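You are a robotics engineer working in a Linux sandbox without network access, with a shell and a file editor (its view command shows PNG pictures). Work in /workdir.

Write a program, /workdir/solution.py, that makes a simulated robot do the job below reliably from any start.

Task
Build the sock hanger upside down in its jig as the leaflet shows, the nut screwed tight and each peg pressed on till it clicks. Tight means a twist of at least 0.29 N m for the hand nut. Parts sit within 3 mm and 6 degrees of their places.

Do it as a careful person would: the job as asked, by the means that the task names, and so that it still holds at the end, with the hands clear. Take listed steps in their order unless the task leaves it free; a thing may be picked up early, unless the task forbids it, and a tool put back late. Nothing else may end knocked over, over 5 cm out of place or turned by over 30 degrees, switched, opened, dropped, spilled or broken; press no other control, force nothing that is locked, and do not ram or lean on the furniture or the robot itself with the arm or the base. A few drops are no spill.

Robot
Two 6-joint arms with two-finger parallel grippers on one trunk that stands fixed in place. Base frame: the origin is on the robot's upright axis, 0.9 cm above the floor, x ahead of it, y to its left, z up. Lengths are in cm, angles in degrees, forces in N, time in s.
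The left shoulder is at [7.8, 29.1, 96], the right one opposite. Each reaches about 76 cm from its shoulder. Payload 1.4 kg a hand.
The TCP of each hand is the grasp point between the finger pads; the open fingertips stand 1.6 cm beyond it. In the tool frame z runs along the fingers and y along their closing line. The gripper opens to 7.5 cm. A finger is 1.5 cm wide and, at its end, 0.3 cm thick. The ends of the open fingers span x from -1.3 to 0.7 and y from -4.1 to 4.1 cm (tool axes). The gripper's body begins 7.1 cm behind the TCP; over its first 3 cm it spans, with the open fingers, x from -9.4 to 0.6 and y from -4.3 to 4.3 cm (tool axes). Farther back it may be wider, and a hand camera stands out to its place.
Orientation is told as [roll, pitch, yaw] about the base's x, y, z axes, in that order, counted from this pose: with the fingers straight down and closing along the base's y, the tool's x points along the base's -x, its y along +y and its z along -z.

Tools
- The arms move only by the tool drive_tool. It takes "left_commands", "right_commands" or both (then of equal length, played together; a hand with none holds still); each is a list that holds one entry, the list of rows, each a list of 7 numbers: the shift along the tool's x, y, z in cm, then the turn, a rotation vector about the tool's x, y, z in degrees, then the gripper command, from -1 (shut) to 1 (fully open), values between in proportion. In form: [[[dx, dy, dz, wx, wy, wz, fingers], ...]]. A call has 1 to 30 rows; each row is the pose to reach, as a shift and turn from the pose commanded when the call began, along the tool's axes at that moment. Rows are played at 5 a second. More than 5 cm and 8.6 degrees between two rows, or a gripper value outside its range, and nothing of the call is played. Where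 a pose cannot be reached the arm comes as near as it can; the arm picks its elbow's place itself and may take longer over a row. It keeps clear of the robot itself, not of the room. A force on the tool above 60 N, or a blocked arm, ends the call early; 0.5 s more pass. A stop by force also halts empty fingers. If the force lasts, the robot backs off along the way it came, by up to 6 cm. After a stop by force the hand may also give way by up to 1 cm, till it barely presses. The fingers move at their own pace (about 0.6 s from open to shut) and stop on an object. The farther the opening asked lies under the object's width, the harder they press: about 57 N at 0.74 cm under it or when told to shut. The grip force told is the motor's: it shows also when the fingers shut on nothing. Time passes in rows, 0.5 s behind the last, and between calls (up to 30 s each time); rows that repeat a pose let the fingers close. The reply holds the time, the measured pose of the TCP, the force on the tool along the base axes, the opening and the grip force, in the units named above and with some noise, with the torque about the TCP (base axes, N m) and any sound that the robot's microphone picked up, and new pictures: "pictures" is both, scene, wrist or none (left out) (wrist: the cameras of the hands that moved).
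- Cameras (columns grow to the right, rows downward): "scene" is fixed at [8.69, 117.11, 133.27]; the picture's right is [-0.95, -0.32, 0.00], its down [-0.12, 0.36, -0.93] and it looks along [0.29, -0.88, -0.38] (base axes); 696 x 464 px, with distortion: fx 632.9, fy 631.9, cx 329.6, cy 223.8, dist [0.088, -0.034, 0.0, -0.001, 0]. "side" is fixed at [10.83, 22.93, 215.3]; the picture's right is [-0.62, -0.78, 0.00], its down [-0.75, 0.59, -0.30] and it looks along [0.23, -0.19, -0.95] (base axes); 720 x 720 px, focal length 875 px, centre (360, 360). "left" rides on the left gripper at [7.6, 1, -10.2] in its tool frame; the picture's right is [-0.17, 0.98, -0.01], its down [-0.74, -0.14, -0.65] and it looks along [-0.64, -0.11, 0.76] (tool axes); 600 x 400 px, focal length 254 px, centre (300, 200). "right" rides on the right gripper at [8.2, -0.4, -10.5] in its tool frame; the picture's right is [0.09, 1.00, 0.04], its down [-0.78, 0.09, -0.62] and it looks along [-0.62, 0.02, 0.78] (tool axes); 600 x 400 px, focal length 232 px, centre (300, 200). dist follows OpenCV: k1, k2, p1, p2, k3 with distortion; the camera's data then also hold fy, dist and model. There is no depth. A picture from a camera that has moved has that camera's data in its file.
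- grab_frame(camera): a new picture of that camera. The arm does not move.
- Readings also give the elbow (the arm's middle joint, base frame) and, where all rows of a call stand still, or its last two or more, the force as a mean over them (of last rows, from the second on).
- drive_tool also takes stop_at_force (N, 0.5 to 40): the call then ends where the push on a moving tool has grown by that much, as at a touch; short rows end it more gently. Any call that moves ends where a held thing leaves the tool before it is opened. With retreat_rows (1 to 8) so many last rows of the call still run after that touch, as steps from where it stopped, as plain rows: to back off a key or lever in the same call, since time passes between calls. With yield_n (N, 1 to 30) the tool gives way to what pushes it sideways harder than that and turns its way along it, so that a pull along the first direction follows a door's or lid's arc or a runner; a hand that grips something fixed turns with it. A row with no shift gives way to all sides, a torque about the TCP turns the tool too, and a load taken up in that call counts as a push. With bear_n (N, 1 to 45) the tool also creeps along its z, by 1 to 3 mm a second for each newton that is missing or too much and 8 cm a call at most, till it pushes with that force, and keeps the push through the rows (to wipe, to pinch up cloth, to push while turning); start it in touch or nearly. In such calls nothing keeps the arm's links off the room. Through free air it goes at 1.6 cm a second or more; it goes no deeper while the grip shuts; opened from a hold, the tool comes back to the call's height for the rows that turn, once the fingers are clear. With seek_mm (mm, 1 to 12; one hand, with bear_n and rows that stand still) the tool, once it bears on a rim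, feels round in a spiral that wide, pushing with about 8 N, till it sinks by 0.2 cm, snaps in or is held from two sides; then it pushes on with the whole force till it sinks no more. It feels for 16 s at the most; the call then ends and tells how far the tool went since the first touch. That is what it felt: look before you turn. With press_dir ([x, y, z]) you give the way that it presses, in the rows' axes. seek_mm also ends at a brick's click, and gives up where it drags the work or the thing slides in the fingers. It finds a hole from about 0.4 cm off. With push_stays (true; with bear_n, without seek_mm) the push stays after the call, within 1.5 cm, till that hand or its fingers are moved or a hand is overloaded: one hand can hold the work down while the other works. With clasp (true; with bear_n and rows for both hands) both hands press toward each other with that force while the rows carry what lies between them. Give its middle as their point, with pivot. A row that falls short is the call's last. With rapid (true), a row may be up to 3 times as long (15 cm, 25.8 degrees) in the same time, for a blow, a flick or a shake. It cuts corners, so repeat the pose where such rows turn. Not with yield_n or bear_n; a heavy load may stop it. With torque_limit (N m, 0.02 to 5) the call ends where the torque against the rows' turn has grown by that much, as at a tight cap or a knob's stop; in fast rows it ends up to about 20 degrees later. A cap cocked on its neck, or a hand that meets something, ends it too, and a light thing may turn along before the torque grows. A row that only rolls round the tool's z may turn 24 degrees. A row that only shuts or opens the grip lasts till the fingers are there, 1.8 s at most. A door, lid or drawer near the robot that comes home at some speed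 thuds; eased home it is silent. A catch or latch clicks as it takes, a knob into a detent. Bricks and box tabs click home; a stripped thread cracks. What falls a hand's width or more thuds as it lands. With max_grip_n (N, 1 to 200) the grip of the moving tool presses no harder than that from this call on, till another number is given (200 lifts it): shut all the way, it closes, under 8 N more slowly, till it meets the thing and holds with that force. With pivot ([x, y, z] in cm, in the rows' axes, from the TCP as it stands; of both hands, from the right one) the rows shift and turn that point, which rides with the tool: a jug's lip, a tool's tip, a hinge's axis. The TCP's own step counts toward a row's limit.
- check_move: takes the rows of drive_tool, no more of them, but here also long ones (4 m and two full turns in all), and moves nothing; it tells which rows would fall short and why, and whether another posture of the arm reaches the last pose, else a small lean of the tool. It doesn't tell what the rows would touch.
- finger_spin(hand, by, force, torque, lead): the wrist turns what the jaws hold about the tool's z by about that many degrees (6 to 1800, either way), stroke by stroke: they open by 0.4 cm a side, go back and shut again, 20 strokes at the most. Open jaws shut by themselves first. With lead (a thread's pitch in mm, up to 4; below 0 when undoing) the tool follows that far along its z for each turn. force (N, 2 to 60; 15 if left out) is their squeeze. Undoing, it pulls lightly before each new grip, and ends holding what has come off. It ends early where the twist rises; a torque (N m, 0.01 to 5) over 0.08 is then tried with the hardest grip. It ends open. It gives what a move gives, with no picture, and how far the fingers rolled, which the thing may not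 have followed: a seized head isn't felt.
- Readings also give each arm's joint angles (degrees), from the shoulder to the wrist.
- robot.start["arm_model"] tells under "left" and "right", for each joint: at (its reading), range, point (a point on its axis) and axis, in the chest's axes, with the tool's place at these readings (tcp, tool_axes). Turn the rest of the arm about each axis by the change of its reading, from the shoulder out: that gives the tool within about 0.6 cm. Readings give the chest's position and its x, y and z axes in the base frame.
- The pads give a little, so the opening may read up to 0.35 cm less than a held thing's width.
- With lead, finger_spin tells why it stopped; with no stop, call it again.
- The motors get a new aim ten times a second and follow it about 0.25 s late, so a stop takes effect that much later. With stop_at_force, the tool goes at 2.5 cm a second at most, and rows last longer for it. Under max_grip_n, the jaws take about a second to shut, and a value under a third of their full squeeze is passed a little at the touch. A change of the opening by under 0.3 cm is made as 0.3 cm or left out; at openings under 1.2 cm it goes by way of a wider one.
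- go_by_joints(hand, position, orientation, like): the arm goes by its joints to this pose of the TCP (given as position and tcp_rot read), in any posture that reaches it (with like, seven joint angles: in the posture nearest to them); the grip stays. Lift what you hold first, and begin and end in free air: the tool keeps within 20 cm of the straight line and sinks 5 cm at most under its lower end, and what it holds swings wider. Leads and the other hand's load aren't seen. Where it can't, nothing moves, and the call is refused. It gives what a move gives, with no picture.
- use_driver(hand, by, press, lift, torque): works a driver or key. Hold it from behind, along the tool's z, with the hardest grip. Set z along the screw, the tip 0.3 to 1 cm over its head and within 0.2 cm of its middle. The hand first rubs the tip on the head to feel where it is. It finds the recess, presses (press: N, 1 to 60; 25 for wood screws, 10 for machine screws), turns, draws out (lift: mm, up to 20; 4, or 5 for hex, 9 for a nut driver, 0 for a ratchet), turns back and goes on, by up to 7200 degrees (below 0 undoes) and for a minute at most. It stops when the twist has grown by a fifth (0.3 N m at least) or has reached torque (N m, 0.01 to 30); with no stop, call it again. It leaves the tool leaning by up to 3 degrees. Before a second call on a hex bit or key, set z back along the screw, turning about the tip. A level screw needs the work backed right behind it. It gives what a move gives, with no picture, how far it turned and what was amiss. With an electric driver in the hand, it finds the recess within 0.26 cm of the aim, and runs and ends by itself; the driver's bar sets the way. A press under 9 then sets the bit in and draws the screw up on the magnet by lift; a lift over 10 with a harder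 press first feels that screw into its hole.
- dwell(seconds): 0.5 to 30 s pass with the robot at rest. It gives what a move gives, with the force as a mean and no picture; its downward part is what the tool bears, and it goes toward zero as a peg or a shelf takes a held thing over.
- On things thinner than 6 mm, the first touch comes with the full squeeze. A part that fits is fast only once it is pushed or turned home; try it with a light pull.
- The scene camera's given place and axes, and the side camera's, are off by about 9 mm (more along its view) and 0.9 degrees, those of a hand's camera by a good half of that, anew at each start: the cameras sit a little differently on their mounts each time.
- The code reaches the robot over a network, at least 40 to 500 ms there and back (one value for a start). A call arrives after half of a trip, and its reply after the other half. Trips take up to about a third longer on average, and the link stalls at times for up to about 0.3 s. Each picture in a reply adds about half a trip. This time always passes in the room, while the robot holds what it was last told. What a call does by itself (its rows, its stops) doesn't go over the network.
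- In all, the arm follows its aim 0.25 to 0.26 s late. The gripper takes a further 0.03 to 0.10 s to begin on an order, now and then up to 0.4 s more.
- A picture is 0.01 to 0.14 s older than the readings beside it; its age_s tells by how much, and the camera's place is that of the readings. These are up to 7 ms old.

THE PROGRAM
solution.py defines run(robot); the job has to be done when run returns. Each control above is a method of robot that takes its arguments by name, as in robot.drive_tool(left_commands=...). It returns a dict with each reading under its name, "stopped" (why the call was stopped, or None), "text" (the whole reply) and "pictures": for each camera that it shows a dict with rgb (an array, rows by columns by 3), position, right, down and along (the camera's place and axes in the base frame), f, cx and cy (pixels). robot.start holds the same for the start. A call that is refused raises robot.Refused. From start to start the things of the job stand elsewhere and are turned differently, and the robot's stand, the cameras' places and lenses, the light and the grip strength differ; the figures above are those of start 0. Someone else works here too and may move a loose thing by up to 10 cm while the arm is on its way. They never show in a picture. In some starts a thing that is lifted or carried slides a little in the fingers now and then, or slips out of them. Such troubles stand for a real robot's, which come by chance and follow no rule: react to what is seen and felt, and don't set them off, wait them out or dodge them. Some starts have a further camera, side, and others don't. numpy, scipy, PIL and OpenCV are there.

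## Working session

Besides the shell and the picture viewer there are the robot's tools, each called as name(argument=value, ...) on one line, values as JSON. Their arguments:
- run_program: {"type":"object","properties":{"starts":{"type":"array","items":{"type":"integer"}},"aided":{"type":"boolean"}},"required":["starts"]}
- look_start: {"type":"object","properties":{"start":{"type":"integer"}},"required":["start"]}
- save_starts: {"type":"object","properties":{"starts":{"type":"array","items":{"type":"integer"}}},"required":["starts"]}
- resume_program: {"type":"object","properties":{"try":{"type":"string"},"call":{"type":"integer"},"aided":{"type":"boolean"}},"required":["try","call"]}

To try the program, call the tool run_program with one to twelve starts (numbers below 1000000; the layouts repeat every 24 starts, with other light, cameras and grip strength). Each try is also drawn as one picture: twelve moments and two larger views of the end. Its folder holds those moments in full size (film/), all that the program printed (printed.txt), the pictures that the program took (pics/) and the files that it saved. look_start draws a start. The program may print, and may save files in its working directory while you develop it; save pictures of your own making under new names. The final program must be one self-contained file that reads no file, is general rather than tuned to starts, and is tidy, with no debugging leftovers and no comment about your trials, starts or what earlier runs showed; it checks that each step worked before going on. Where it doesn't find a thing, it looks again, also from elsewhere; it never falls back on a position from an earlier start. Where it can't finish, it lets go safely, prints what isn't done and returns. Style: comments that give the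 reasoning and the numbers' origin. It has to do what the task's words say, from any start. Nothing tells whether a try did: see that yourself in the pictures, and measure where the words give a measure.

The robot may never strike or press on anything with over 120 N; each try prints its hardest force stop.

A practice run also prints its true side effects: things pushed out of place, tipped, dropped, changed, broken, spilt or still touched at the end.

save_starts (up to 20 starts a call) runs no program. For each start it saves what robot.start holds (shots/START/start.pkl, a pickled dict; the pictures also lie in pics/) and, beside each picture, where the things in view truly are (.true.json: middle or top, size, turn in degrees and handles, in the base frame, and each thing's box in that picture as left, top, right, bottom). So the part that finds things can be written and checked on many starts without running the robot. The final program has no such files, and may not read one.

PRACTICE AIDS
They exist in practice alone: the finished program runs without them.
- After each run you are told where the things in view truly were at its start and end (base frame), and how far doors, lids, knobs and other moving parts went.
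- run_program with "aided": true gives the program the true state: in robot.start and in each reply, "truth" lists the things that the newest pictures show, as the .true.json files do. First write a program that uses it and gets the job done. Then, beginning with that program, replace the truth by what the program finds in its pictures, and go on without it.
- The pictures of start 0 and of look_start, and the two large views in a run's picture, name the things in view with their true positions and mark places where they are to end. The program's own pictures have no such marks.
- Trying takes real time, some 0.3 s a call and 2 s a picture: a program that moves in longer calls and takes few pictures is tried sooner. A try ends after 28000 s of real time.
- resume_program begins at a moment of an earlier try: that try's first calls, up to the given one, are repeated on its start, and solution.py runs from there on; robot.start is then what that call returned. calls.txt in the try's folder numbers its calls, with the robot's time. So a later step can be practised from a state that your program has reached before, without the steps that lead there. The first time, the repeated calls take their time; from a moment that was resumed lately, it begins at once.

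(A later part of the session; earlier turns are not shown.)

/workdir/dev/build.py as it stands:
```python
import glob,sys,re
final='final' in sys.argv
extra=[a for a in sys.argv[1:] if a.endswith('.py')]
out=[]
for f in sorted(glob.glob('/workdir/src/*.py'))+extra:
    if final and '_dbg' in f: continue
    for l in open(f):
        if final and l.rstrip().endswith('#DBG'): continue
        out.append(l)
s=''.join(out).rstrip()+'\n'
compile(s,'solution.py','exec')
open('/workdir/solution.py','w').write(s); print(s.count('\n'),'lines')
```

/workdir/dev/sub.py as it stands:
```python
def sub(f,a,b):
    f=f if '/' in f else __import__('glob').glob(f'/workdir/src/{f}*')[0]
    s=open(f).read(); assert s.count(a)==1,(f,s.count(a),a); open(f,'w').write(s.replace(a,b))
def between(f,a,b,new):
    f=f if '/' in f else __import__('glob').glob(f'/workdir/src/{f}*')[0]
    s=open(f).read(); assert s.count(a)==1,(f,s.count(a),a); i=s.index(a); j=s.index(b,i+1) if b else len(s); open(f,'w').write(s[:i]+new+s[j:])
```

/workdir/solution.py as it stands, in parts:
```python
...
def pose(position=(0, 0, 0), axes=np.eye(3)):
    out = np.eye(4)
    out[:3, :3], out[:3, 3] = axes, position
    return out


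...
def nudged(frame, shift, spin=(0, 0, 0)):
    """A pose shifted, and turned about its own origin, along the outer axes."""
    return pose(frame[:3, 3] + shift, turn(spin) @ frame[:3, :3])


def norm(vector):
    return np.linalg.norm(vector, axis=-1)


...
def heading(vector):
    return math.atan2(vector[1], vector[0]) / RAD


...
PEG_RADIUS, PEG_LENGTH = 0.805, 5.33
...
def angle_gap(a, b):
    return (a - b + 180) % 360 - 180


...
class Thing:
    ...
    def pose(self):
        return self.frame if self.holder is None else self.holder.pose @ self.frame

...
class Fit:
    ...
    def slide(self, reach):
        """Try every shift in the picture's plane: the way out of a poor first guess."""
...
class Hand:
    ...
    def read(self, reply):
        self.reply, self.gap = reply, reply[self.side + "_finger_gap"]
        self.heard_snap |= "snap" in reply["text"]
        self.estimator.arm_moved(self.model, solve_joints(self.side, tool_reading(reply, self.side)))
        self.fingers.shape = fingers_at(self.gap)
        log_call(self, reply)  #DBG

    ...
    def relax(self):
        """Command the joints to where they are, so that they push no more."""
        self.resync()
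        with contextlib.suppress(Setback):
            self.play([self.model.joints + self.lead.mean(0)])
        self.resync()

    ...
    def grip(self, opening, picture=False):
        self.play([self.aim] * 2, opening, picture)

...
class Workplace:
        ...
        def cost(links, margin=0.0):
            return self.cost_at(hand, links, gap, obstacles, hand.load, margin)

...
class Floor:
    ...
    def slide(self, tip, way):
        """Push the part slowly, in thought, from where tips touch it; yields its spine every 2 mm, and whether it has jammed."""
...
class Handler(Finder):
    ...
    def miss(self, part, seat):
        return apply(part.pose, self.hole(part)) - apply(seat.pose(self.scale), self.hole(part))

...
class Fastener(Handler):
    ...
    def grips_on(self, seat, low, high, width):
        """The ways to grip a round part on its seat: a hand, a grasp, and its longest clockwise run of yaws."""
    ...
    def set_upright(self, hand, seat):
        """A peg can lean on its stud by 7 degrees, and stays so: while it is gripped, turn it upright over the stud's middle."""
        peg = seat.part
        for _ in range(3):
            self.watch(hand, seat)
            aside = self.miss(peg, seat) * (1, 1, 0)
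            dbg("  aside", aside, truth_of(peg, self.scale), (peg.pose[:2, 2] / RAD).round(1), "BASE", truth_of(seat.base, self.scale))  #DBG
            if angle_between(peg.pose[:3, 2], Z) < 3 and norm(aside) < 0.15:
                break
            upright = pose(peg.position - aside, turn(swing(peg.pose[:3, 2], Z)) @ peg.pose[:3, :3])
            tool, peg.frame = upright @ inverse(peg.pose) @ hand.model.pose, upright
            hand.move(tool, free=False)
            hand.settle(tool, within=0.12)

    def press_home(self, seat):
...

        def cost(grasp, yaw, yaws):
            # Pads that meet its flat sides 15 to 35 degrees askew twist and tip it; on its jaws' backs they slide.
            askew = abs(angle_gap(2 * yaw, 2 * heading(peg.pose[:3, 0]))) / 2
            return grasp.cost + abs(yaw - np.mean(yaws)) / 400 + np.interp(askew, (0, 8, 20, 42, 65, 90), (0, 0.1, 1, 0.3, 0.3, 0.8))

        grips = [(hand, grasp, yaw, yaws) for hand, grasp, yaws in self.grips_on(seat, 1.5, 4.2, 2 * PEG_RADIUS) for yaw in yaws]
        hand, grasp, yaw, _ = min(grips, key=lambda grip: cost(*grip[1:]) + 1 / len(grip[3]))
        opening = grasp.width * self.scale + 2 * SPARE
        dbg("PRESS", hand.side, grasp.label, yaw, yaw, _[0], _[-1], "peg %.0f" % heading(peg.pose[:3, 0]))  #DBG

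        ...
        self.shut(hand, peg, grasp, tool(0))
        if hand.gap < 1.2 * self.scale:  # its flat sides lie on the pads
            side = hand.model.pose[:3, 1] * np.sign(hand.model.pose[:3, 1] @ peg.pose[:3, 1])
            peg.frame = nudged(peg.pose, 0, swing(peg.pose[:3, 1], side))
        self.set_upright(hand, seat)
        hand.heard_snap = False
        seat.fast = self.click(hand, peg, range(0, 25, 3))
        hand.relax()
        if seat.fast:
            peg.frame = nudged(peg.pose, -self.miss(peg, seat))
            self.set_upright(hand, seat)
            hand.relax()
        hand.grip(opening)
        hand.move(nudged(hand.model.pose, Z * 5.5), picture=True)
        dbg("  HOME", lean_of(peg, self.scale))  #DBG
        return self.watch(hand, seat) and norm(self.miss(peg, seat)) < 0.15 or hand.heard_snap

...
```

View /workdir/pics/m.png

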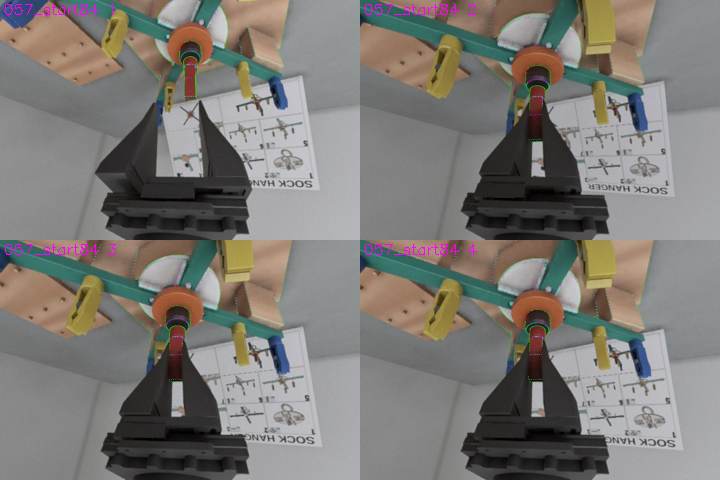

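```bash
cd /workdir; cat > /tmp/e.py <<'E'
exec(open('/workdir/dev/sub.py').read())
sub('68','''        if seat.fast:
            peg.frame = nudged(peg.pose, -self.miss(peg, seat))
            self.set_upright(hand, seat)
            hand.relax()
''','')
sub('68','Z) < 3 and norm(aside)','Z) < 2 and norm(aside)')
sub('68','''        def cost(grasp, yaw, yaws):
            # Pads that meet its flat sides 15 to 35 degrees askew twist and tip it; on its jaws' backs they slide.
            askew = abs(angle_gap(2 * yaw, 2 * heading(peg.pose[:3, 0]))) / 2
            return grasp.cost + abs(yaw - np.mean(yaws)) / 400 + np.interp(askew, (0, 8, 20, 42, 65, 90), (0, 0.1, 1, 0.3, 0.3, 0.8))

        grips = [(hand, grasp, yaw, yaws) for hand, grasp, yaws in self.grips_on(seat, 1.5, 4.2, 2 * PEG_RADIUS) for yaw in yaws]
        hand, grasp, yaw, _ = min(grips, key=lambda grip: cost(*grip[1:]) + 1 / len(grip[3]))
''','''        def cost(grasp, yaw, yaws):
            # Pads that meet its flat sides 15 to 35 degrees askew twist and tip it; on its jaws' backs they slide.
            askew = abs(angle_gap(2 * yaw, 2 * heading(peg.pose[:3, 0]))) / 2
            cramped = 1 / len(yaws) + abs(yaw - np.mean(yaws)) / 400
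            return grasp.cost + cramped + np.interp(askew, (0, 8, 20, 42, 65, 90), (0, 0.1, 1, 0.3, 0.3, 0.8))

        grips = [(hand, grasp, yaw, yaws) for hand, grasp, yaws in self.grips_on(seat, 1.5, 4.2, 2 * PEG_RADIUS) for yaw in yaws]
        hand, grasp, yaw, _ = min(grips, key=lambda grip: cost(*grip[1:]))
''')
E
python /tmp/e.py; cp -r src /tmp/src_059; python dev/build.py final; cat > dev/unused.py <<'E'
import ast,re,collections
s=open('/workdir/solution.py').read(); t=ast.parse(s)
words=collections.Counter(re.findall(r'[A-Za-z_]\w*',re.sub(r'""".*?"""|#[^\n]*','',s,flags=re.S)))
names=set()
for n in ast.walk(t):
    if isinstance(n,(ast.FunctionDef,ast.ClassDef)): names.add(n.name)
    if isinstance(n,ast.Name) and isinstance(n.ctx,ast.Store): names.add(n.id)
    if isinstance(n,ast.Attribute) and isinstance(n.ctx,ast.Store): names.add(n.attr)
    if isinstance(n,ast.alias): names.add(n.asname or n.name)
print('once:',[n for n in names if words[n]<2])
for f in ast.walk(t):
    if isinstance(f,ast.FunctionDef):
        st={n.id for n in ast.walk(f) if isinstance(n,ast.Name) and isinstance(n.ctx,ast.Store)}|{a.arg for a in f.args.args}
        ld={n.id for n in ast.walk(f) if isinstance(n,ast.Name) and isinstance(n.ctx,ast.Load)}
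        u=st-ld-{'_','self'}
        if u: print(f.name,u)
at_st={n.attr for n in ast.walk(t) if isinstance(n,ast.Attribute) and isinstance(n.ctx,ast.Store)}
at_ld={n.attr for n in ast.walk(t) if isinstance(n,ast.Attribute) and isinstance(n.ctx,ast.Load)}
print('attrs never read',at_st-at_ld)
import builtins
defd=names|{a.arg for f in ast.walk(t) if isinstance(f,(ast.FunctionDef,ast.Lambda)) for a in f.args.args+[x for x in (f.args.vararg,f.args.kwarg) if x]}|{h.name for h in ast.walk(t) if isinstance(h,ast.ExceptHandler)}|set(dir(builtins))
print('undefined',{n.id for n in ast.walk(t) if isinstance(n,ast.Name)}-defd)
print('longest',sorted(len(l) for l in s.split('\n'))[-12:], sum(len(l)>130 for l in s.split('\n')))
E
python dev/unused.py; grep -n -i -E 'dbg|debug|trial|start [0-9]|truth|open\(|print\(|earlier|practice|runs? ' solution.py | cut -c1-200; sed -n 1,40p solution.py
```

```text
2751 lines
once: ['run']
attrs never read set()
undefined set()
longest [132, 133, 134, 135, 135, 135, 136, 136, 138, 143, 144, 149] 20
438:    cross merit does so for the edges that run across a long part.
1243:def footprint(points, yaw, cell, rim):
1308:            scores += [weight * cv2.filter2D(evidence, -1, footprint(points, yaw, 1.0, rim)) for yaw in yaws]
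1455:                scores = np.array([cv2.filter2D(plan, -1, footprint(outline, yaw, 0.25, 0.5)) for yaw in yaws])
2340:        """The ways to grip a round part on its seat: a hand, a grasp, and its longest clockwise run of yaws."""
2345:            grasp, runs = Grasp(0, low, high, 0, tilt, width, 0), [[]]
2375:        # The wrist feels this share of the twist, on top of what it reads at each step while the nut runs freely.
2745:        print("The sock hanger is built: the nut is tight and every peg is home.")
2747:        print(f"Stopped ({trouble}). Not fixed in place: {job.undone()}.")
2751:        print(f"The hands are not parked ({trouble}).")
import collections
import contextlib
import functools
import itertools
import math

import cv2
import numpy as np
from scipy import ndimage
from scipy.spatial.transform import Rotation

cv2.setNumThreads(1)

# ---------------------------------------------------------------------------
# Geometry. Lengths are in cm and angles in degrees; poses are 4 x 4 matrices.
# ---------------------------------------------------------------------------

X, Y, Z = np.eye(3)
RAD = math.pi / 180
DOWN = np.diag([-1.0, 1.0, -1.0])  # the tool's axes with the fingers straight down


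def turn(vector):
    """The rotation matrix of a rotation vector."""
    return cv2.Rodrigues(np.asarray(vector, float) * RAD)[0]


def turn_of(matrix):
    """The rotation vector of a rotation matrix."""
    return Rotation.from_matrix(matrix).as_rotvec(degrees=True)


def pose(position=(0, 0, 0), axes=np.eye(3)):
    out = np.eye(4)
    out[:3, :3], out[:3, 3] = axes, position
    return out


def inverse(frame):
    return pose(-frame[:3, :3].T @ frame[:3, 3], frame[:3, :3].T)
```

```bash
cd /workdir; cat > /tmp/e.py <<'E'
p='/workdir/src/10_geom.py'
s=open(p).read()
head='''"""Builds the sock hanger upside down in its jig.

The leaflet's order: four arms on the hub's pins, the clamp disc over them, the hand nut screwed tight, then yellow
pegs on the inner studs, blue ones on the outer studs and the red one on the nut, each pressed till it clicks.

The fits leave about a millimetre, while the arms are soft and their readings are some millimetres and degrees off. So
all rests on the wrist cameras: models of the things are fitted to the edges in each picture, and one Kalman filter
learns the things' poses and the arms' errors together. Each step is checked by sight, sound or force, and is taken
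again if it has failed.
"""

'''
if not s.startswith('"""'): open(p,'w').write(head+s)
E
python /tmp/e.py; python dev/build.py final; python -c "import ast;ast.parse(open('solution.py').read())"; head -n 16 solution.py; cp solution.py /tmp/final_059.py
```

```text
2762 lines
"""Builds the sock hanger upside down in its jig.

The leaflet's order: four arms on the hub's pins, the clamp disc over them, the hand nut screwed tight, then yellow
pegs on the inner studs, blue ones on the outer studs and the red one on the nut, each pressed till it clicks.

The fits leave about a millimetre, while the arms are soft and their readings are some millimetres and degrees off. So
all rests on the wrist cameras: models of the things are fitted to the edges in each picture, and one Kalman filter
learns the things' poses and the arms' errors together. Each step is checked by sight, sound or force, and is taken
again if it has failed.
"""

import collections
import contextlib
import functools
import itertools
import math
```

run_program(starts=[20,21,22,23,85,86,87,88,89,90])

```text
start 20: the program ran to its end; ended at 1942 s after 1116 calls; force stops 3, the hardest at 60 N; side effects: none; picture: runs/059_start20/film.png
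truly, at the start (base frame, cm): hanger arm middle [43.9, 23.1, 74.5], turned -104.0 degrees; hanger arm middle [43.5, 37.7, 74.5], turned 142.0 degrees; hanger arm middle [53.2, 15.9, 74.5], turned -170.0 degrees; hanger arm middle [66.4, 29.1, 74.5], turned -2.0 degrees; clamp disc middle [67.8, 16.5, 73.9], turned -2.0 degrees; swivel peg middle [56.8, -39.3, 74.2], turned -69.0 degrees; swivel peg middle [33.8, -12.6, 74.2], turned 74.0 degrees; swivel peg middle [34.4, -39.1, 74.2], turned -57.0 degrees; swivel peg middle [64.6, -10.0, 74.2], turned -164.0 degrees; swivel peg middle [46.4, -11.3, 75.1], turned -169.0 degrees; swivel peg middle [47.5, -26.0, 74.2], turned -80.0 degrees; swivel peg middle [49.3, -31.9, 74.2], turned 54.0 degrees; swivel peg middle [56.6, -17.4, 74.2], turned 129.0 degrees; hand nut middle [50.4, -19.3, 74.7], turned -119.0 degrees; swivel peg middle [42.4, -32.4, 75.0], turned -34.0 degrees; pin board middle [36.3, -28.7, 74.3], turned -97.0 degrees
truly, at the end (base frame, cm): hanger arm middle [44.1, -6.4, 82.1], turned -144.0 degrees; hanger arm middle [58.2, 3.9, 82.1], turned 36.0 degrees; hanger arm middle [45.9, 5.8, 82.1], turned 127.0 degrees; hanger arm middle [56.4, -8.2, 82.1], turned -52.0 degrees; clamp disc middle [51.0, -1.2, 82.6], turned 24.0 degrees; swivel peg middle [44.7, -6.0, 84.8], turned -168.0 degrees; swivel peg middle [39.4, -9.9, 84.8], turned -126.0 degrees; swivel peg middle [57.6, 3.5, 84.8], turned 143.0 degrees; swivel peg middle [62.9, 7.3, 84.8], turned 39.0 degrees; swivel peg middle [46.3, 5.2, 84.8], turned 157.0 degrees; swivel peg middle [42.3, 10.5, 84.8], turned -159.0 degrees; swivel peg middle [56.0, -7.6, 84.8], turned -140.0 degrees; swivel peg middle [60.0, -12.8, 84.8], turned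 -174.0 degrees; hand nut middle [51.1, -1.2, 84.3], turned 110.0 degrees; swivel peg middle [51.1, -1.2, 87.3], turned 178.0 degrees; pin board middle [36.3, -28.6, 74.3], turned -97.0 degrees
The sock hanger is built: the nut is tight and every peg is home.

start 21: the program ran to its end; ended at 2042 s after 905 calls; force stops 0; side effects: none; picture: runs/059_start21/film.png
truly, at the start (base frame, cm): hanger arm middle [34.0, 13.3, 74.9], turned 66.0 degrees; hanger arm middle [24.8, -7.2, 74.9], turned -99.0 degrees; hanger arm middle [37.1, 7.8, 74.9], turned -100.0 degrees; hanger arm middle [59.2, 0.6, 74.9], turned 16.0 degrees; clamp disc middle [47.0, 1.1, 74.3], turned -174.0 degrees; swivel peg middle [31.0, -29.3, 75.5], turned -94.0 degrees; swivel peg middle [41.4, -36.8, 74.6], turned -101.0 degrees; swivel peg middle [18.7, -17.8, 74.6], turned -161.0 degrees; swivel peg middle [18.9, -32.4, 74.6], turned -12.0 degrees; swivel peg middle [53.4, -32.5, 74.6], turned -159.0 degrees; swivel peg middle [38.3, -29.2, 75.5], turned 155.0 degrees; swivel peg middle [44.9, -57.7, 74.6], turned 179.0 degrees; swivel peg middle [53.9, -10.8, 74.6], turned -86.0 degrees; hand nut middle [45.6, -20.7, 76.1], turned 73.0 degrees; swivel peg middle [50.2, -37.9, 74.6], turned -18.0 degrees; hanger hub middle [37.0, -18.9, 79.8], turned -100.0 degrees
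truly, at the end (base frame, cm): hanger arm middle [29.6, -23.8, 82.5], turned -148.0 degrees; hanger arm middle [31.9, -11.7, 82.5], turned 126.0 degrees; hanger arm middle [44.5, -13.9, 82.5], turned 35.0 degrees; hanger arm middle [42.2, -26.2, 82.5], turned -54.0 degrees; clamp disc middle [37.1, -18.9, 83.0], turned -141.0 degrees; swivel peg middle [41.7, -25.6, 85.4], turned -99.0 degrees; swivel peg middle [41.4, -36.8, 74.6], turned -101.0 degrees; swivel peg middle [18.3, -11.0, 74.6], turned 179.0 degrees; swivel peg middle [18.9, -32.4, 74.6], turned -12.0 degrees; swivel peg middle [30.2, -23.4, 85.3], turned -72.0 degrees; swivel peg middle [47.3, -44.0, 74.6], turned 148.0 degrees; swivel peg middle [43.8, -14.4, 85.3], turned 128.0 degrees; swivel peg middle [53.9, -10.8, 74.6], turned -86.0 degrees; hand nut middle [37.1, -19.0, 84.8], turned 147.0 degrees; swivel peg middle [50.2, -37.9, 74.6], turned -18.0 degrees; pin board middle [31.1, -47.7, 74.6], turned -132.0 degrees
Stopped (no yellow peg is in sight and in reach). Not fixed in place: 1 yellow peg(s), 4 blue peg(s), 1 red peg(s).

start 22: the program ran to its end; ended at 2029 s after 974 calls; force stops 0; side effects: none; picture: runs/059_start22/film.png
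truly, at the start (base frame, cm): hanger arm middle [53.9, 12.9, 76.0], turned 104.0 degrees; hanger arm middle [32.7, 7.6, 76.0], turned -91.0 degrees; hanger arm middle [27.5, 5.9, 76.0], turned -94.0 degrees; hanger arm middle [45.0, 3.3, 76.0], turned -95.0 degrees; clamp disc middle [55.5, -5.2, 75.4], turned 42.0 degrees; swivel peg middle [34.4, -9.4, 76.7], turned -94.0 degrees; swivel peg middle [21.4, -55.2, 75.7], turned -42.0 degrees; swivel peg middle [17.8, -54.5, 75.7], turned -41.0 degrees; swivel peg middle [20.6, -6.7, 75.7], turned 157.0 degrees; swivel peg middle [28.3, -59.5, 75.7], turned 18.0 degrees; swivel peg middle [46.2, -17.8, 76.7], turned -133.0 degrees; swivel peg middle [20.8, -17.7, 75.7], turned -115.0 degrees; swivel peg middle [52.3, -31.9, 76.2], turned -106.0 degrees; hand nut middle [41.8, -34.3, 76.3], turned -94.0 degrees; swivel peg middle [29.0, -19.7, 76.7], turned 121.0 degrees; hanger hub middle [37.9, -18.2, 81.0], turned -96.0 degrees
truly, at the end (base frame, cm): hanger arm middle [45.0, -12.4, 83.9], turned 39.0 degrees; hanger arm middle [43.5, -25.4, 83.9], turned -52.0 degrees; hanger arm middle [30.6, -23.8, 83.9], turned -143.0 degrees; hanger arm middle [31.8, -11.3, 83.9], turned 132.0 degrees; clamp disc middle [37.8, -18.3, 84.4], turned 65.0 degrees; swivel peg middle [44.4, -12.9, 86.7], turned 131.0 degrees; swivel peg middle [47.3, -30.2, 86.7], turned -152.0 degrees; swivel peg middle [31.2, -23.3, 86.7], turned -85.0 degrees; swivel peg middle [49.7, -8.6, 86.8], turned 159.0 degrees; swivel peg middle [43.1, -24.8, 86.8], turned -139.0 degrees; swivel peg middle [25.8, -27.5, 86.8], turned -96.0 degrees; swivel peg middle [32.3, -11.9, 86.7], turned 144.0 degrees; swivel peg middle [27.8, -6.8,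 86.7], turned -170.0 degrees; hand nut middle [37.8, -18.2, 86.2], turned 115.0 degrees; swivel peg middle [37.9, -18.3, 89.3], turned -99.0 degrees; pin board middle [30.1, -43.6, 75.8], turned -94.0 degrees
The sock hanger is built: the nut is tight and every peg is home.

start 23: the program ran to its end; ended at 1402 s after 760 calls; force stops 0; side effects: hanger board tipped; picture: runs/059_start23/film.png
truly, at the start (base frame, cm): hanger arm middle [33.3, 7.5, 74.3], turned -118.0 degrees; hanger arm middle [42.5, 9.1, 74.3], turned -86.0 degrees; hanger arm middle [47.8, 6.0, 74.3], turned -94.0 degrees; hanger arm middle [59.5, 9.8, 74.3], turned 20.0 degrees; clamp disc middle [58.6, -4.2, 73.7], turned -57.0 degrees; swivel peg middle [37.4, -54.5, 74.9], turned -30.0 degrees; swivel peg middle [31.8, -38.3, 74.5], turned 73.0 degrees; swivel peg middle [37.8, -62.7, 74.0], turned 33.0 degrees; swivel peg middle [65.9, -27.1, 74.0], turned -120.0 degrees; swivel peg middle [36.2, -41.2, 74.8], turned -93.0 degrees; swivel peg middle [18.1, -52.8, 74.0], turned -45.0 degrees; swivel peg middle [51.9, -21.1, 75.0], turned -94.0 degrees; swivel peg middle [34.7, -18.7, 75.0], turned -115.0 degrees; hand nut middle [43.7, -38.0, 74.5], turned -154.0 degrees; swivel peg middle [23.1, -35.6, 74.0], turned 121.0 degrees; hanger hub middle [43.7, -22.1, 79.3], turned -104.0 degrees
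truly, at the end (base frame, cm): 
The sock hanger is built: the nut is tight and every peg is home.

start 85: the program ran to its end; ended at 1872 s after 1014 calls; force stops 0; side effects: none; picture: runs/059_start85/film.png
truly, at the start (base frame, cm): hanger arm middle [41.4, 24.6, 75.5], turned -57.0 degrees; hanger arm middle [22.7, 19.9, 75.5], turned -42.0 degrees; hanger arm middle [31.1, 24.3, 75.5], turned -61.0 degrees; hanger arm middle [50.4, 34.0, 75.5], turned 91.0 degrees; clamp disc middle [58.4, 19.7, 74.9], turned -55.0 degrees; swivel peg middle [30.2, 0.0, 75.7], turned -114.0 degrees; swivel peg middle [76.3, -21.4, 75.2], turned 170.0 degrees; swivel peg middle [42.8, -19.1, 75.2], turned 146.0 degrees; swivel peg middle [39.6, -5.7, 76.2], turned 167.0 degrees; swivel peg middle [44.9, -27.2, 75.2], turned 54.0 degrees; swivel peg middle [59.5, -6.5, 76.2], turned -67.0 degrees; swivel peg middle [49.0, -35.4, 75.2], turned 132.0 degrees; swivel peg middle [39.1, -18.1, 75.2], turned -114.0 degrees; hand nut middle [62.9, -35.8, 75.8], turned -84.0 degrees; swivel peg middle [65.8, 0.6, 75.2], turned 40.0 degrees; hanger hub middle [47.0, 1.1, 80.6], turned -59.0 degrees
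truly, at the end (base frame, cm): hanger arm middle [55.9, -1.2, 83.5], turned -14.0 degrees; hanger arm middle [44.7, -7.8, 83.5], turned -105.0 degrees; hanger arm middle [49.5, 9.9, 83.5], turned 74.0 degrees; hanger arm middle [38.1, 3.5, 83.5], turned 165.0 degrees; clamp disc middle [47.0, 1.2, 84.0], turned 119.0 degrees; swivel peg middle [49.2, 9.1, 86.3], turned -179.0 degrees; swivel peg middle [32.2, 5.2, 86.4], turned -105.0 degrees; swivel peg middle [38.9, 3.3, 86.4], turned 152.0 degrees; swivel peg middle [51.2, 15.8, 86.3], turned 90.0 degrees; swivel peg middle [55.1, -1.0, 86.4], turned -118.0 degrees; swivel peg middle [43.1, -13.7, 86.4], turned -91.0 degrees; swivel peg middle [44.9, -7.0, 86.4], turned -75.0 degrees; swivel peg middle [61.8, -2.7, 86.4], turned -133.0 degrees; hand nut middle [47.0, 1.1, 85.8], turned -60.0 degrees; swivel peg middle [65.8, 0.6, 75.2], turned 40.0 degrees
Stopped (no red peg is in sight and in reach). Not fixed in place: 1 red peg(s).

start 86: the program ran to its end; ended at 4547 s after 2957 calls; force stops 1, the hardest at 60 N; side effects: none; picture: runs/059_start86/film.png
truly, at the start (base frame, cm): hanger arm middle [50.3, 15.5, 75.1], turned -133.0 degrees; hanger arm middle [65.2, 22.5, 75.1], turned 101.0 degrees; hanger arm middle [50.7, 34.6, 75.1], turned -19.0 degrees; hanger arm middle [30.6, 29.7, 75.1], turned -106.0 degrees; clamp disc middle [36.9, 21.4, 74.4], turned 124.0 degrees; swivel peg middle [27.5, -33.5, 75.6], turned 102.0 degrees; swivel peg middle [22.0, -31.2, 75.0], turned 96.0 degrees; swivel peg middle [19.3, -34.4, 74.7], turned -98.0 degrees; swivel peg middle [50.0, -5.3, 75.7], turned 4.0 degrees; swivel peg middle [29.8, -46.1, 74.7], turned 47.0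 degrees; swivel peg middle [40.3, -17.0, 75.7], turned -10.0 degrees; swivel peg middle [20.5, -19.3, 74.7], turned 130.0 degrees; swivel peg middle [21.3, 0.3, 74.7], turned -111.0 degrees; hand nut middle [52.8, -19.3, 75.3], turned 47.0 degrees; swivel peg middle [43.7, -21.3, 74.7], turned -167.0 degrees; hanger hub middle [40.4, -3.7, 80.1], turned -101.0 degrees
truly, at the end (base frame, cm): hanger arm middle [30.8, 5.0, 75.8], turned 140.0 degrees; hanger arm middle [35.5, -15.4, 76.1], turned -96.0 degrees; hanger arm middle [47.0, 13.5, 75.7], turned 66.0 degrees; hanger arm middle [43.2, -12.9, 83.7], turned -72.0 degrees; clamp disc middle [40.4, -4.2, 84.3], turned -2.0 degrees; swivel peg middle [51.6, -29.3, 74.7], turned -90.0 degrees; swivel peg middle [24.0, -35.2, 74.7], turned 81.0 degrees; swivel peg middle [20.0, -43.5, 74.7], turned 160.0 degrees; swivel peg middle [32.0, -56.4, 74.7], turned 29.0 degrees; swivel peg middle [36.8, 19.4, 74.7], turned -32.0 degrees; swivel peg middle [48.0, -40.7, 74.7], turned -91.0 degrees; swivel peg middle [20.5, -19.3, 74.7], turned 130.0 degrees; swivel peg middle [39.5, -48.9, 74.7], turned -151.0 degrees; hand nut middle [40.4, -4.2, 86.1], turned 126.0 degrees; swivel peg middle [43.7, -21.3, 74.7], turned -167.0 degrees; pin board middle [33.6, -31.4, 74.8], turned -96.0 degrees
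Stopped (the peg did not find its pin). Not fixed in place: 4 yellow peg(s), 4 blue peg(s), 1 red peg(s).

start 87: the program ran to its end; ended at 1874 s after 1157 calls; force stops 0; side effects: none; picture: runs/059_start87/film.png
truly, at the start (base frame, cm): hanger arm middle [54.1, -7.7, 75.2], turned -135.0 degrees; hanger arm middle [53.9, -16.8, 75.2], turned 54.0 degrees; hanger arm middle [63.8, -22.5, 75.2], turned 89.0 degrees; hanger arm middle [71.2, -3.8, 75.2], turned 132.0 degrees; clamp disc middle [62.3, -44.7, 74.6], turned 83.0 degrees; swivel peg middle [32.1, -46.8, 74.9], turned -96.0 degrees; swivel peg middle [57.5, -50.4, 74.9], turned 110.0 degrees; swivel peg middle [40.8, -53.2, 74.9], turned 58.0 degrees; swivel peg middle [10.8, -55.2, 74.9], turned -140.0 degrees; swivel peg middle [29.9, -41.1, 75.4], turned -132.0 degrees; swivel peg middle [40.6, -61.1, 74.9], turned -78.0 degrees; swivel peg middle [26.1, -33.6, 74.9], turned 106.0 degrees; swivel peg middle [39.9, -21.7, 75.4], turned -171.0 degrees; hand nut middle [9.7, -62.5, 75.4], turned 135.0 degrees; swivel peg middle [9.4, -50.4, 74.9], turned 60.0 degrees; pin board middle [22.4, -55.3, 74.9], turned -114.0 degrees
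truly, at the end (base frame, cm): hanger arm middle [46.5, -45.0, 82.6], turned -84.0 degrees; hanger arm middle [54.4, -36.1, 82.6], turned 1.0 degrees; hanger arm middle [37.1, -36.6, 82.6], turned -179.0 degrees; hanger arm middle [45.3, -27.7, 82.6], turned 93.0 degrees; clamp disc middle [45.7, -36.3, 83.0], turned 82.0 degrees; swivel peg middle [46.4, -44.2, 85.3], turned -175.0 degrees; swivel peg middle [45.0, -22.0, 85.3], turned 108.0 degrees; swivel peg middle [37.8, -36.6, 85.3], turned -105.0 degrees; swivel peg middle [60.1, -35.9, 85.3], turned 123.0 degrees; swivel peg middle [45.3, -28.4, 85.3], turned 108.0 degrees; swivel peg middle [31.3, -36.7, 85.3], turned -104.0 degrees; swivel peg middle [53.6, -36.1, 85.3], turned 153.0 degrees; swivel peg middle [47.0, -50.7, 85.3], turned 154.0 degrees; hand nut middle [45.7, -36.3, 84.7], turned 49.0 degrees; swivel peg middle [45.7, -36.4, 87.6], turned 141.0 degrees; pin board middle [22.4, -55.3, 74.9], turned -114.0 degrees
The sock hanger is built: the nut is tight and every peg is home.

start 88: the program ran to its end; ended at 1615 s after 1049 calls; force stops 2, the hardest at 60 N; side effects: none; picture: runs/059_start88/film.png
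truly, at the start (base frame, cm): hanger arm middle [29.4, 11.1, 74.1], turned -90.0 degrees; hanger arm middle [50.5, 1.8, 74.1], turned 62.0 degrees; hanger arm middle [38.8, 4.8, 74.1], turned 81.0 degrees; hanger arm middle [53.9, 16.3, 74.1], turned 151.0 degrees; clamp disc middle [26.7, -5.9, 73.5], turned 65.0 degrees; swivel peg middle [25.5, -21.5, 73.8], turned 69.0 degrees; swivel peg middle [30.4, -26.9, 74.7], turned 43.0 degrees; swivel peg middle [22.3, -51.2, 73.8], turned 140.0 degrees; swivel peg middle [27.6, -31.8, 73.8], turned -115.0 degrees; swivel peg middle [54.2, -42.8, 73.8], turned 141.0 degrees; swivel peg middle [54.6, -37.1, 73.8], turned -7.0 degrees; swivel peg middle [45.9, -30.1, 74.8], turned -75.0 degrees; swivel peg middle [24.9, -39.3, 73.8], turned -128.0 degrees; hand nut middle [63.5, -47.0, 74.4], turned -146.0 degrees; swivel peg middle [65.8, -20.0, 73.8], turned -62.0 degrees; hanger hub middle [44.2, -18.3, 79.0], turned -97.0 degrees
truly, at the end (base frame, cm): hanger arm middle [37.0, -23.7, 81.8], turned -143.0 degrees; hanger arm middle [51.2, -12.8, 81.8], turned 38.0 degrees; hanger arm middle [49.9, -25.2, 81.8], turned -50.0 degrees; hanger arm middle [38.7, -11.2, 81.8], turned 128.0 degrees; clamp disc middle [44.2, -18.3, 82.3], turned 25.0 degrees; swivel peg middle [37.6, -23.2, 84.6], turned 157.0 degrees; swivel peg middle [56.0, -9.2, 84.6], turned 114.0 degrees; swivel peg middle [39.2, -11.8, 84.6], turned 128.0 degrees; swivel peg middle [35.0, -6.5, 84.6], turned -111.0 degrees; swivel peg middle [50.6, -13.3, 84.6], turned 128.0 degrees; swivel peg middle [32.2, -27.3, 84.6], turned 92.0 degrees; swivel peg middle [49.4, -24.6, 84.6], turned -142.0 degrees; swivel peg middle [53.7, -29.7, 84.6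], turned -112.0 degrees; hand nut middle [44.1, -18.3, 84.1], turned -136.0 degrees; swivel peg middle [44.1, -18.3, 87.1], turned 115.0 degrees; pin board middle [39.4, -43.5, 73.9], turned -144.0 degrees
The sock hanger is built: the nut is tight and every peg is home.

start 89: the program ran to its end; ended at 1384 s after 825 calls; force stops 0; side effects: none; picture: runs/059_start89/film.png
truly, at the start (base frame, cm): hanger arm middle [29.6, 26.5, 74.2], turned -96.0 degrees; hanger arm middle [32.1, 14.1, 74.2], turned 168.0 degrees; hanger arm middle [40.0, 34.4, 74.2], turned -99.0 degrees; hanger arm middle [51.9, 32.8, 74.2], turned -19.0 degrees; clamp disc middle [45.4, 19.3, 73.6], turned -41.0 degrees; swivel peg middle [61.3, -23.0, 73.9], turned -131.0 degrees; swivel peg middle [29.6, -23.0, 74.4], turned -77.0 degrees; swivel peg middle [36.6, -40.5, 73.9], turned -40.0 degrees; swivel peg middle [53.6, -22.9, 73.9], turned -2.0 degrees; swivel peg middle [31.2, -8.6, 74.9], turned -113.0 degrees; swivel peg middle [27.9, -31.8, 73.9], turned -119.0 degrees; swivel peg middle [47.0, -33.4, 74.8], turned 78.0 degrees; swivel peg middle [60.2, 0.8, 73.9], turned 162.0 degrees; hand nut middle [61.1, -11.5, 74.4], turned 37.0 degrees; swivel peg middle [42.3, -21.9, 74.8], turned 117.0 degrees; hanger hub middle [43.1, -3.1, 79.2], turned -90.0 degrees
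truly, at the end (base frame, cm): hanger arm middle [49.8, 3.2, 82.1], turned 42.0 degrees; hanger arm middle [36.8, 3.5, 82.1], turned 133.0 degrees; hanger arm middle [36.5, -9.6, 82.1], turned -136.0 degrees; hanger arm middle [49.6, -9.7, 82.1], turned -45.0 degrees; clamp disc middle [43.1, -3.2, 82.6], turned 11.0 degrees; swivel peg middle [37.1, -9.0, 84.9], turned 134.0 degrees; swivel peg middle [32.2, -13.8, 84.9], turned -151.0 degrees; swivel peg middle [49.0, -9.1, 84.9], turned -150.0 degrees; swivel peg middle [54.3, 7.3, 85.0], turned 136.0 degrees; swivel peg middle [49.2, 2.6, 84.9], turned 150.0 degrees; swivel peg middle [53.9, -14.0, 84.9], turned -75.0 degrees; swivel peg middle [37.4, 2.9, 84.9], turned -162.0 degrees; swivel peg middle [32.6, 7.9, 84.9], turned -147.0 degrees; hand nut middle [43.1, -3.1, 84.3], turned -135.0 degrees; swivel peg middle [43.1, -3.0, 87.5], turned -180.0 degrees; pin board middle [39.3, -27.8, 74.0], turned -89.0 degrees
The sock hanger is built: the nut is tight and every peg is home.

start 90: the program ran to its end; ended at 1655 s after 901 calls; force stops 0; side effects: none; picture: runs/059_start90/film.png
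truly, at the start (base frame, cm): hanger arm middle [37.2, 28.9, 74.3], turned -153.0 degrees; hanger arm middle [40.4, 8.8, 74.3], turned 177.0 degrees; hanger arm middle [68.7, 6.5, 74.3], turned 63.0 degrees; hanger arm middle [43.2, 24.4, 74.3], turned 12.0 degrees; clamp disc middle [64.2, 28.6, 73.7], turned -133.0 degrees; swivel peg middle [48.7, -15.5, 74.9], turned 65.0 degrees; swivel peg middle [30.6, 4.6, 74.0], turned 95.0 degrees; swivel peg middle [66.0, -21.5, 74.0], turned 145.0 degrees; swivel peg middle [42.5, -3.2, 74.9], turned -106.0 degrees; swivel peg middle [36.0, -16.4, 74.0], turned 36.0 degrees; swivel peg middle [54.1, -50.9, 74.0], turned -164.0 degrees; swivel peg middle [55.4, -18.1, 74.5], turned -81.0 degrees; swivel peg middle [37.4, -7.1, 74.0], turned -161.0 degrees; hand nut middle [59.8, -2.3, 75.4], turned -33.0 degrees; swivel peg middle [69.2, -35.4, 74.0], turned 16.0 degrees; hanger hub middle [52.0, -4.8, 79.0], turned -80.0 degrees
truly, at the end (base frame, cm): hanger arm middle [59.3, -9.6, 81.7], turned -32.0 degrees; hanger arm middle [47.3, -12.1, 81.7], turned -122.0 degrees; hanger arm middle [44.8, -0.1, 81.7], turned 148.0 degrees; hanger arm middle [56.8, 2.4, 81.7], turned 58.0 degrees; clamp disc middle [52.1, -4.8, 82.2], turned 173.0 degrees; swivel peg middle [58.6, -9.2, 84.4], turned -93.0 degrees; swivel peg middle [64.1, -12.7, 84.4], turned -153.0 degrees; swivel peg middle [47.7, -11.5, 84.4], turned -78.0 degrees; swivel peg middle [59.8, 7.2, 84.4], turned 133.0 degrees; swivel peg middle [45.4, -0.5, 84.4], turned -167.0 degrees; swivel peg middle [40.0, 2.9, 84.4], turned -32.0 degrees; swivel peg middle [56.4, 1.8, 84.4], turned -152.0 degrees; swivel peg middle [44.3, -17.0, 84.4], turned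 13.0 degrees; hand nut middle [52.0, -4.9, 83.8], turned -4.0 degrees; swivel peg middle [52.0, -4.8, 86.7], turned 115.0 degrees
The sock hanger is built: the nut is tight and every peg is home.
```

View /workdir/runs/059_start23/film.png

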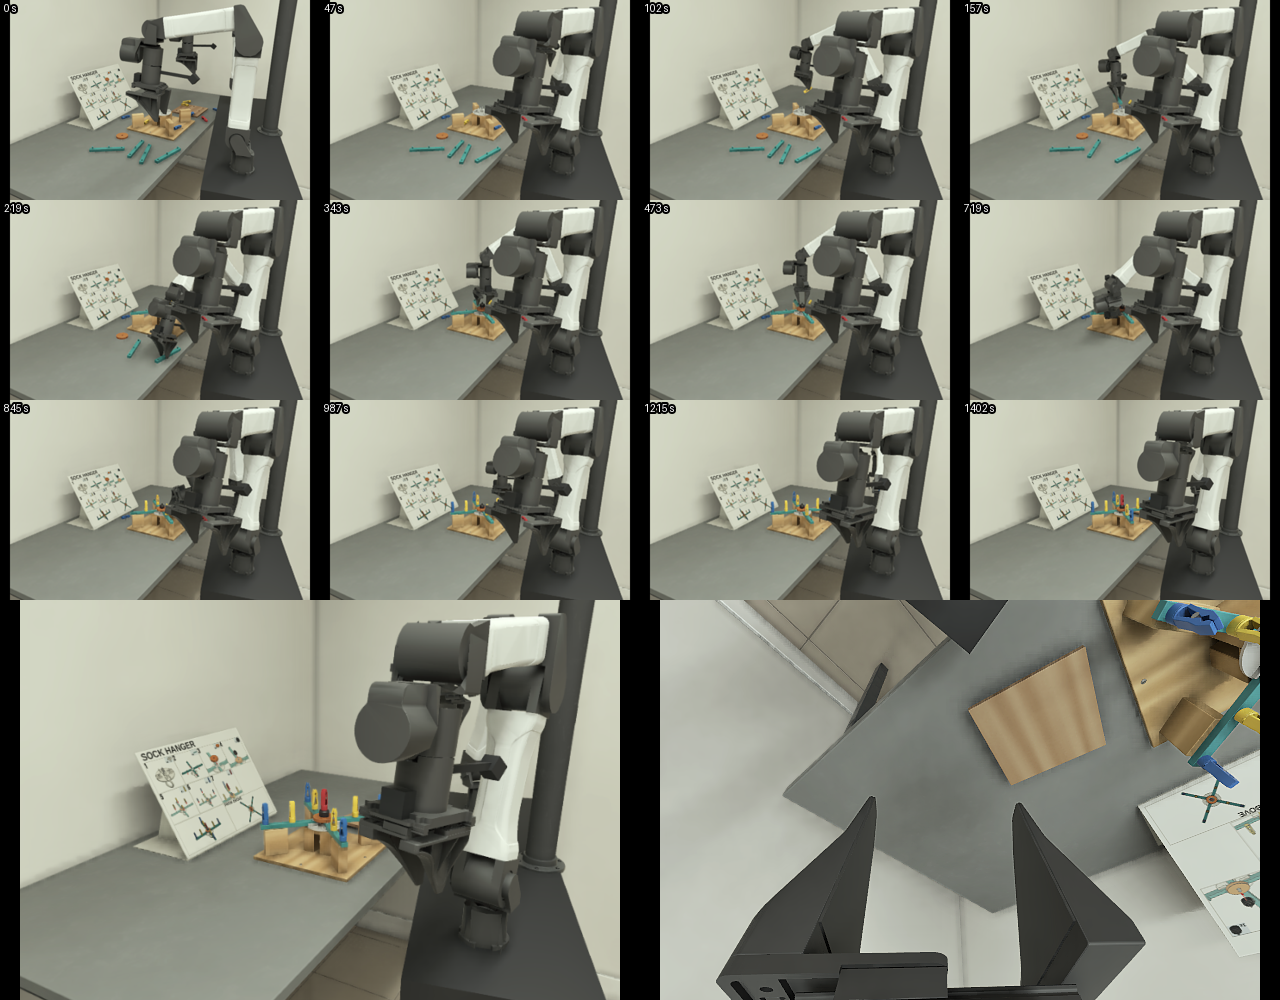

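View /workdir/runs/059_start86/film.png

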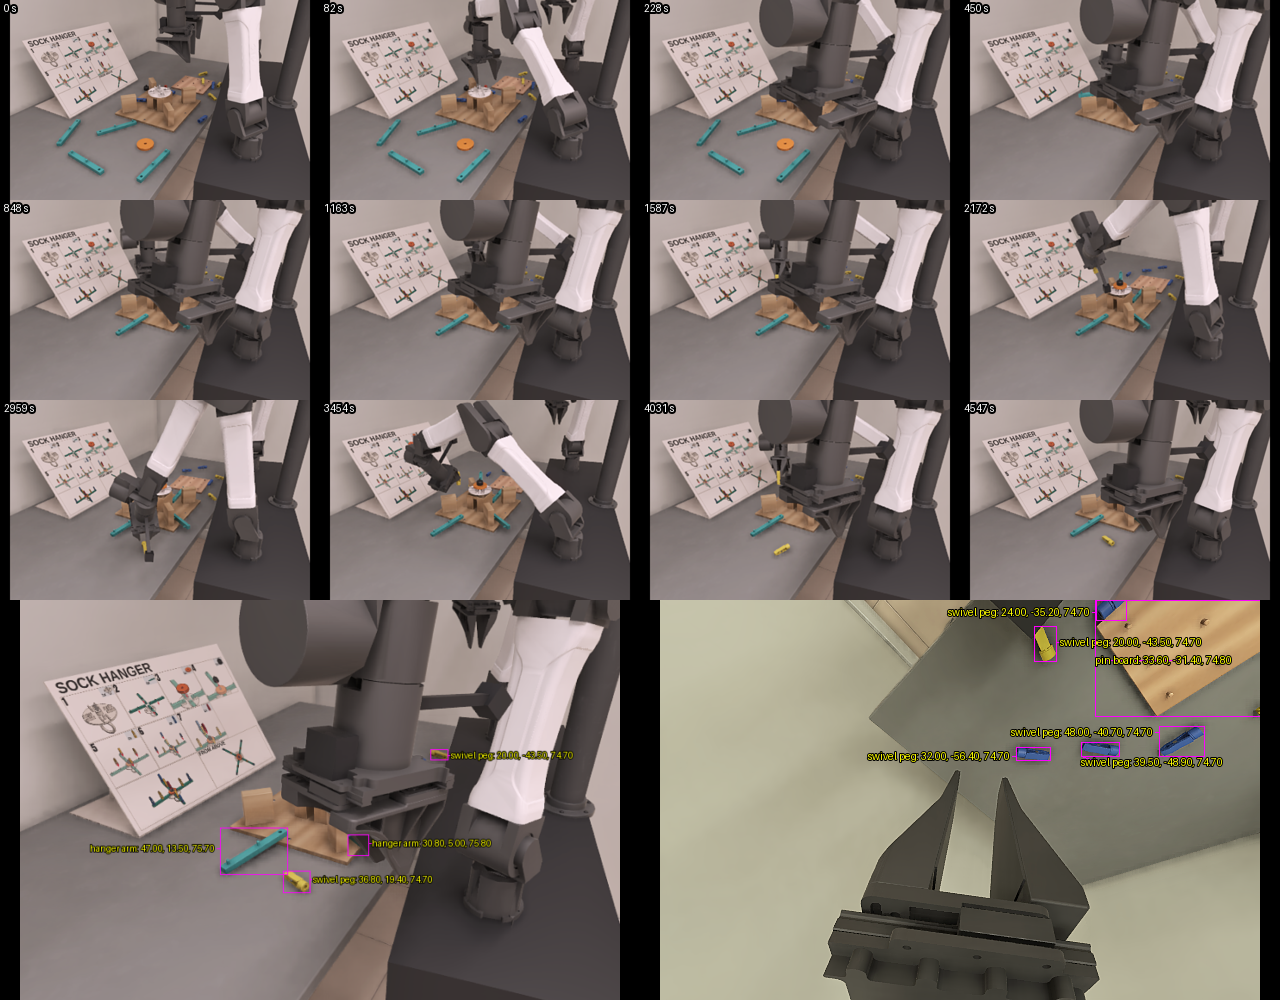

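```bash
cd /workdir; ls runs/059_start86 runs/059_start86/film; ls runs/059_start86/pics | wc -l; ls runs/059_start86/pics | head -n 8; head -n 5 runs/059_start86/calls.txt | cut -c1-300; cat runs/059_start86/pics/$(ls runs/059_start86/pics | grep json | sed -n 10p) | head -c 600
```

```text
runs/059_start86:
calls.txt
film
film.png
pics
printed.txt
solution.py

runs/059_start86/film:
00_0s.png
01_82s.png
02_228s.png
03_450s.png
04_848s.png
05_1163s.png
06_1587s.png
07_2172s.png
08_2959s.png
09_3454s.png
10_4031s.png
11_4547s.png
1954
000_left.json
000_left.png
000_right.json
000_right.png
000_scene.json
000_scene.png
000_side.json
000_side.png
1 1.6 s drive_tool
2 5.2 s drive_tool
3 7.0 s drive_tool
4 9.8 s drive_tool
5 11.5 s drive_tool
{"position": [31.82, 31.21, 112.95], "right": [0.1423, 0.9871, 0.0733], "down": [0.5616, -0.1415, 0.8153], "along": [0.8151, -0.075, -0.5744], "f": 220.8, "cx": 300.0, "cy": 200.0, "age_s": 0.106}
```

```bash
cd /workdir; cat > dev/p.py <<'E'
import sys,glob,cv2,numpy as np
run,st=sys.argv[1].split('_'); cols=int(sys.argv[2]); k=float(sys.argv[3]); idx=[]
for a in sys.argv[4:]:
    idx+= list(range(*map(int,a.split(':')))) if ':' in a else [int(a)]
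ims=[]
for i in idx:
    for f in sorted(glob.glob(f'/workdir/runs/{run}_start{st}/pics/{i:03d}_*.png'))[:4 if i==0 else 1]:
        im=cv2.resize(cv2.imread(f),(int(600*k),int(400*k)),interpolation=cv2.INTER_AREA if k<1 else cv2.INTER_CUBIC)
        cv2.putText(im,f.split('/')[-1][:-4].replace('right','r').replace('left','l'),(3,im.shape[0]-5),0,0.5,(255,0,255),1); ims.append(im)
while len(ims)%cols: ims.append(ims[0]*0)
cv2.imwrite('/workdir/pics/m.png',np.vstack([np.hstack(ims[i:i+cols]) for i in range(0,len(ims),cols)]))
E
for s in 21 23 85 86; do ls runs/059_start$s/pics/*.png | wc -l; done; python dev/p.py 059_23 5 0.42 6:300:12
```

```text
203
227
211
977
```

View /workdir/pics/m.png

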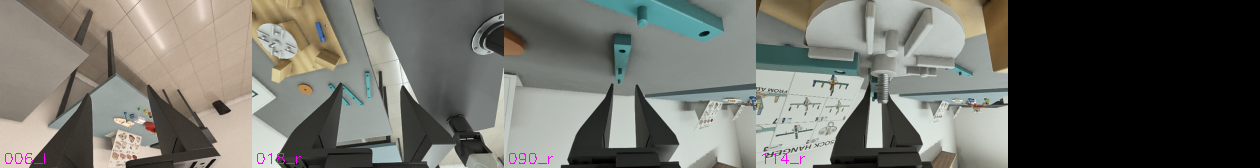

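```bash
cd /workdir; cat > dev/p.py <<'E'
import sys,glob,cv2,numpy as np
run,st=sys.argv[1].split('_'); cols=int(sys.argv[2]); k=float(sys.argv[3]); idx=[]
F=sorted(glob.glob(f'/workdir/runs/{run}_start{st}/pics/*.png'),key=lambda f:(int(f.split('/')[-1].split('_')[0]),f))
for a in sys.argv[4:]:
    idx+= list(range(*map(int,a.split(':')))) if ':' in a else [int(a)]
ims=[]
for i in idx:
    for f in F[i:i+1]:
        im=cv2.resize(cv2.imread(f),(int(600*k),int(400*k)),interpolation=cv2.INTER_AREA if k<1 else cv2.INTER_CUBIC)
        cv2.putText(im,'%d: '%i+f.split('/')[-1][:-4].replace('right','r').replace('left','l'),(3,im.shape[0]-5),0,0.45,(0,255,255),1); ims.append(im)
while len(ims)%cols: ims.append(ims[0]*0)
cv2.imwrite('/workdir/pics/'+__import__('os').environ.get('OUT','m')+'.png',np.vstack([np.hstack(ims[i:i+cols]) for i in range(0,len(ims),cols)]))
E
python dev/p.py 059_23 6 0.38 12:203:6
```

```text
(no output)
```

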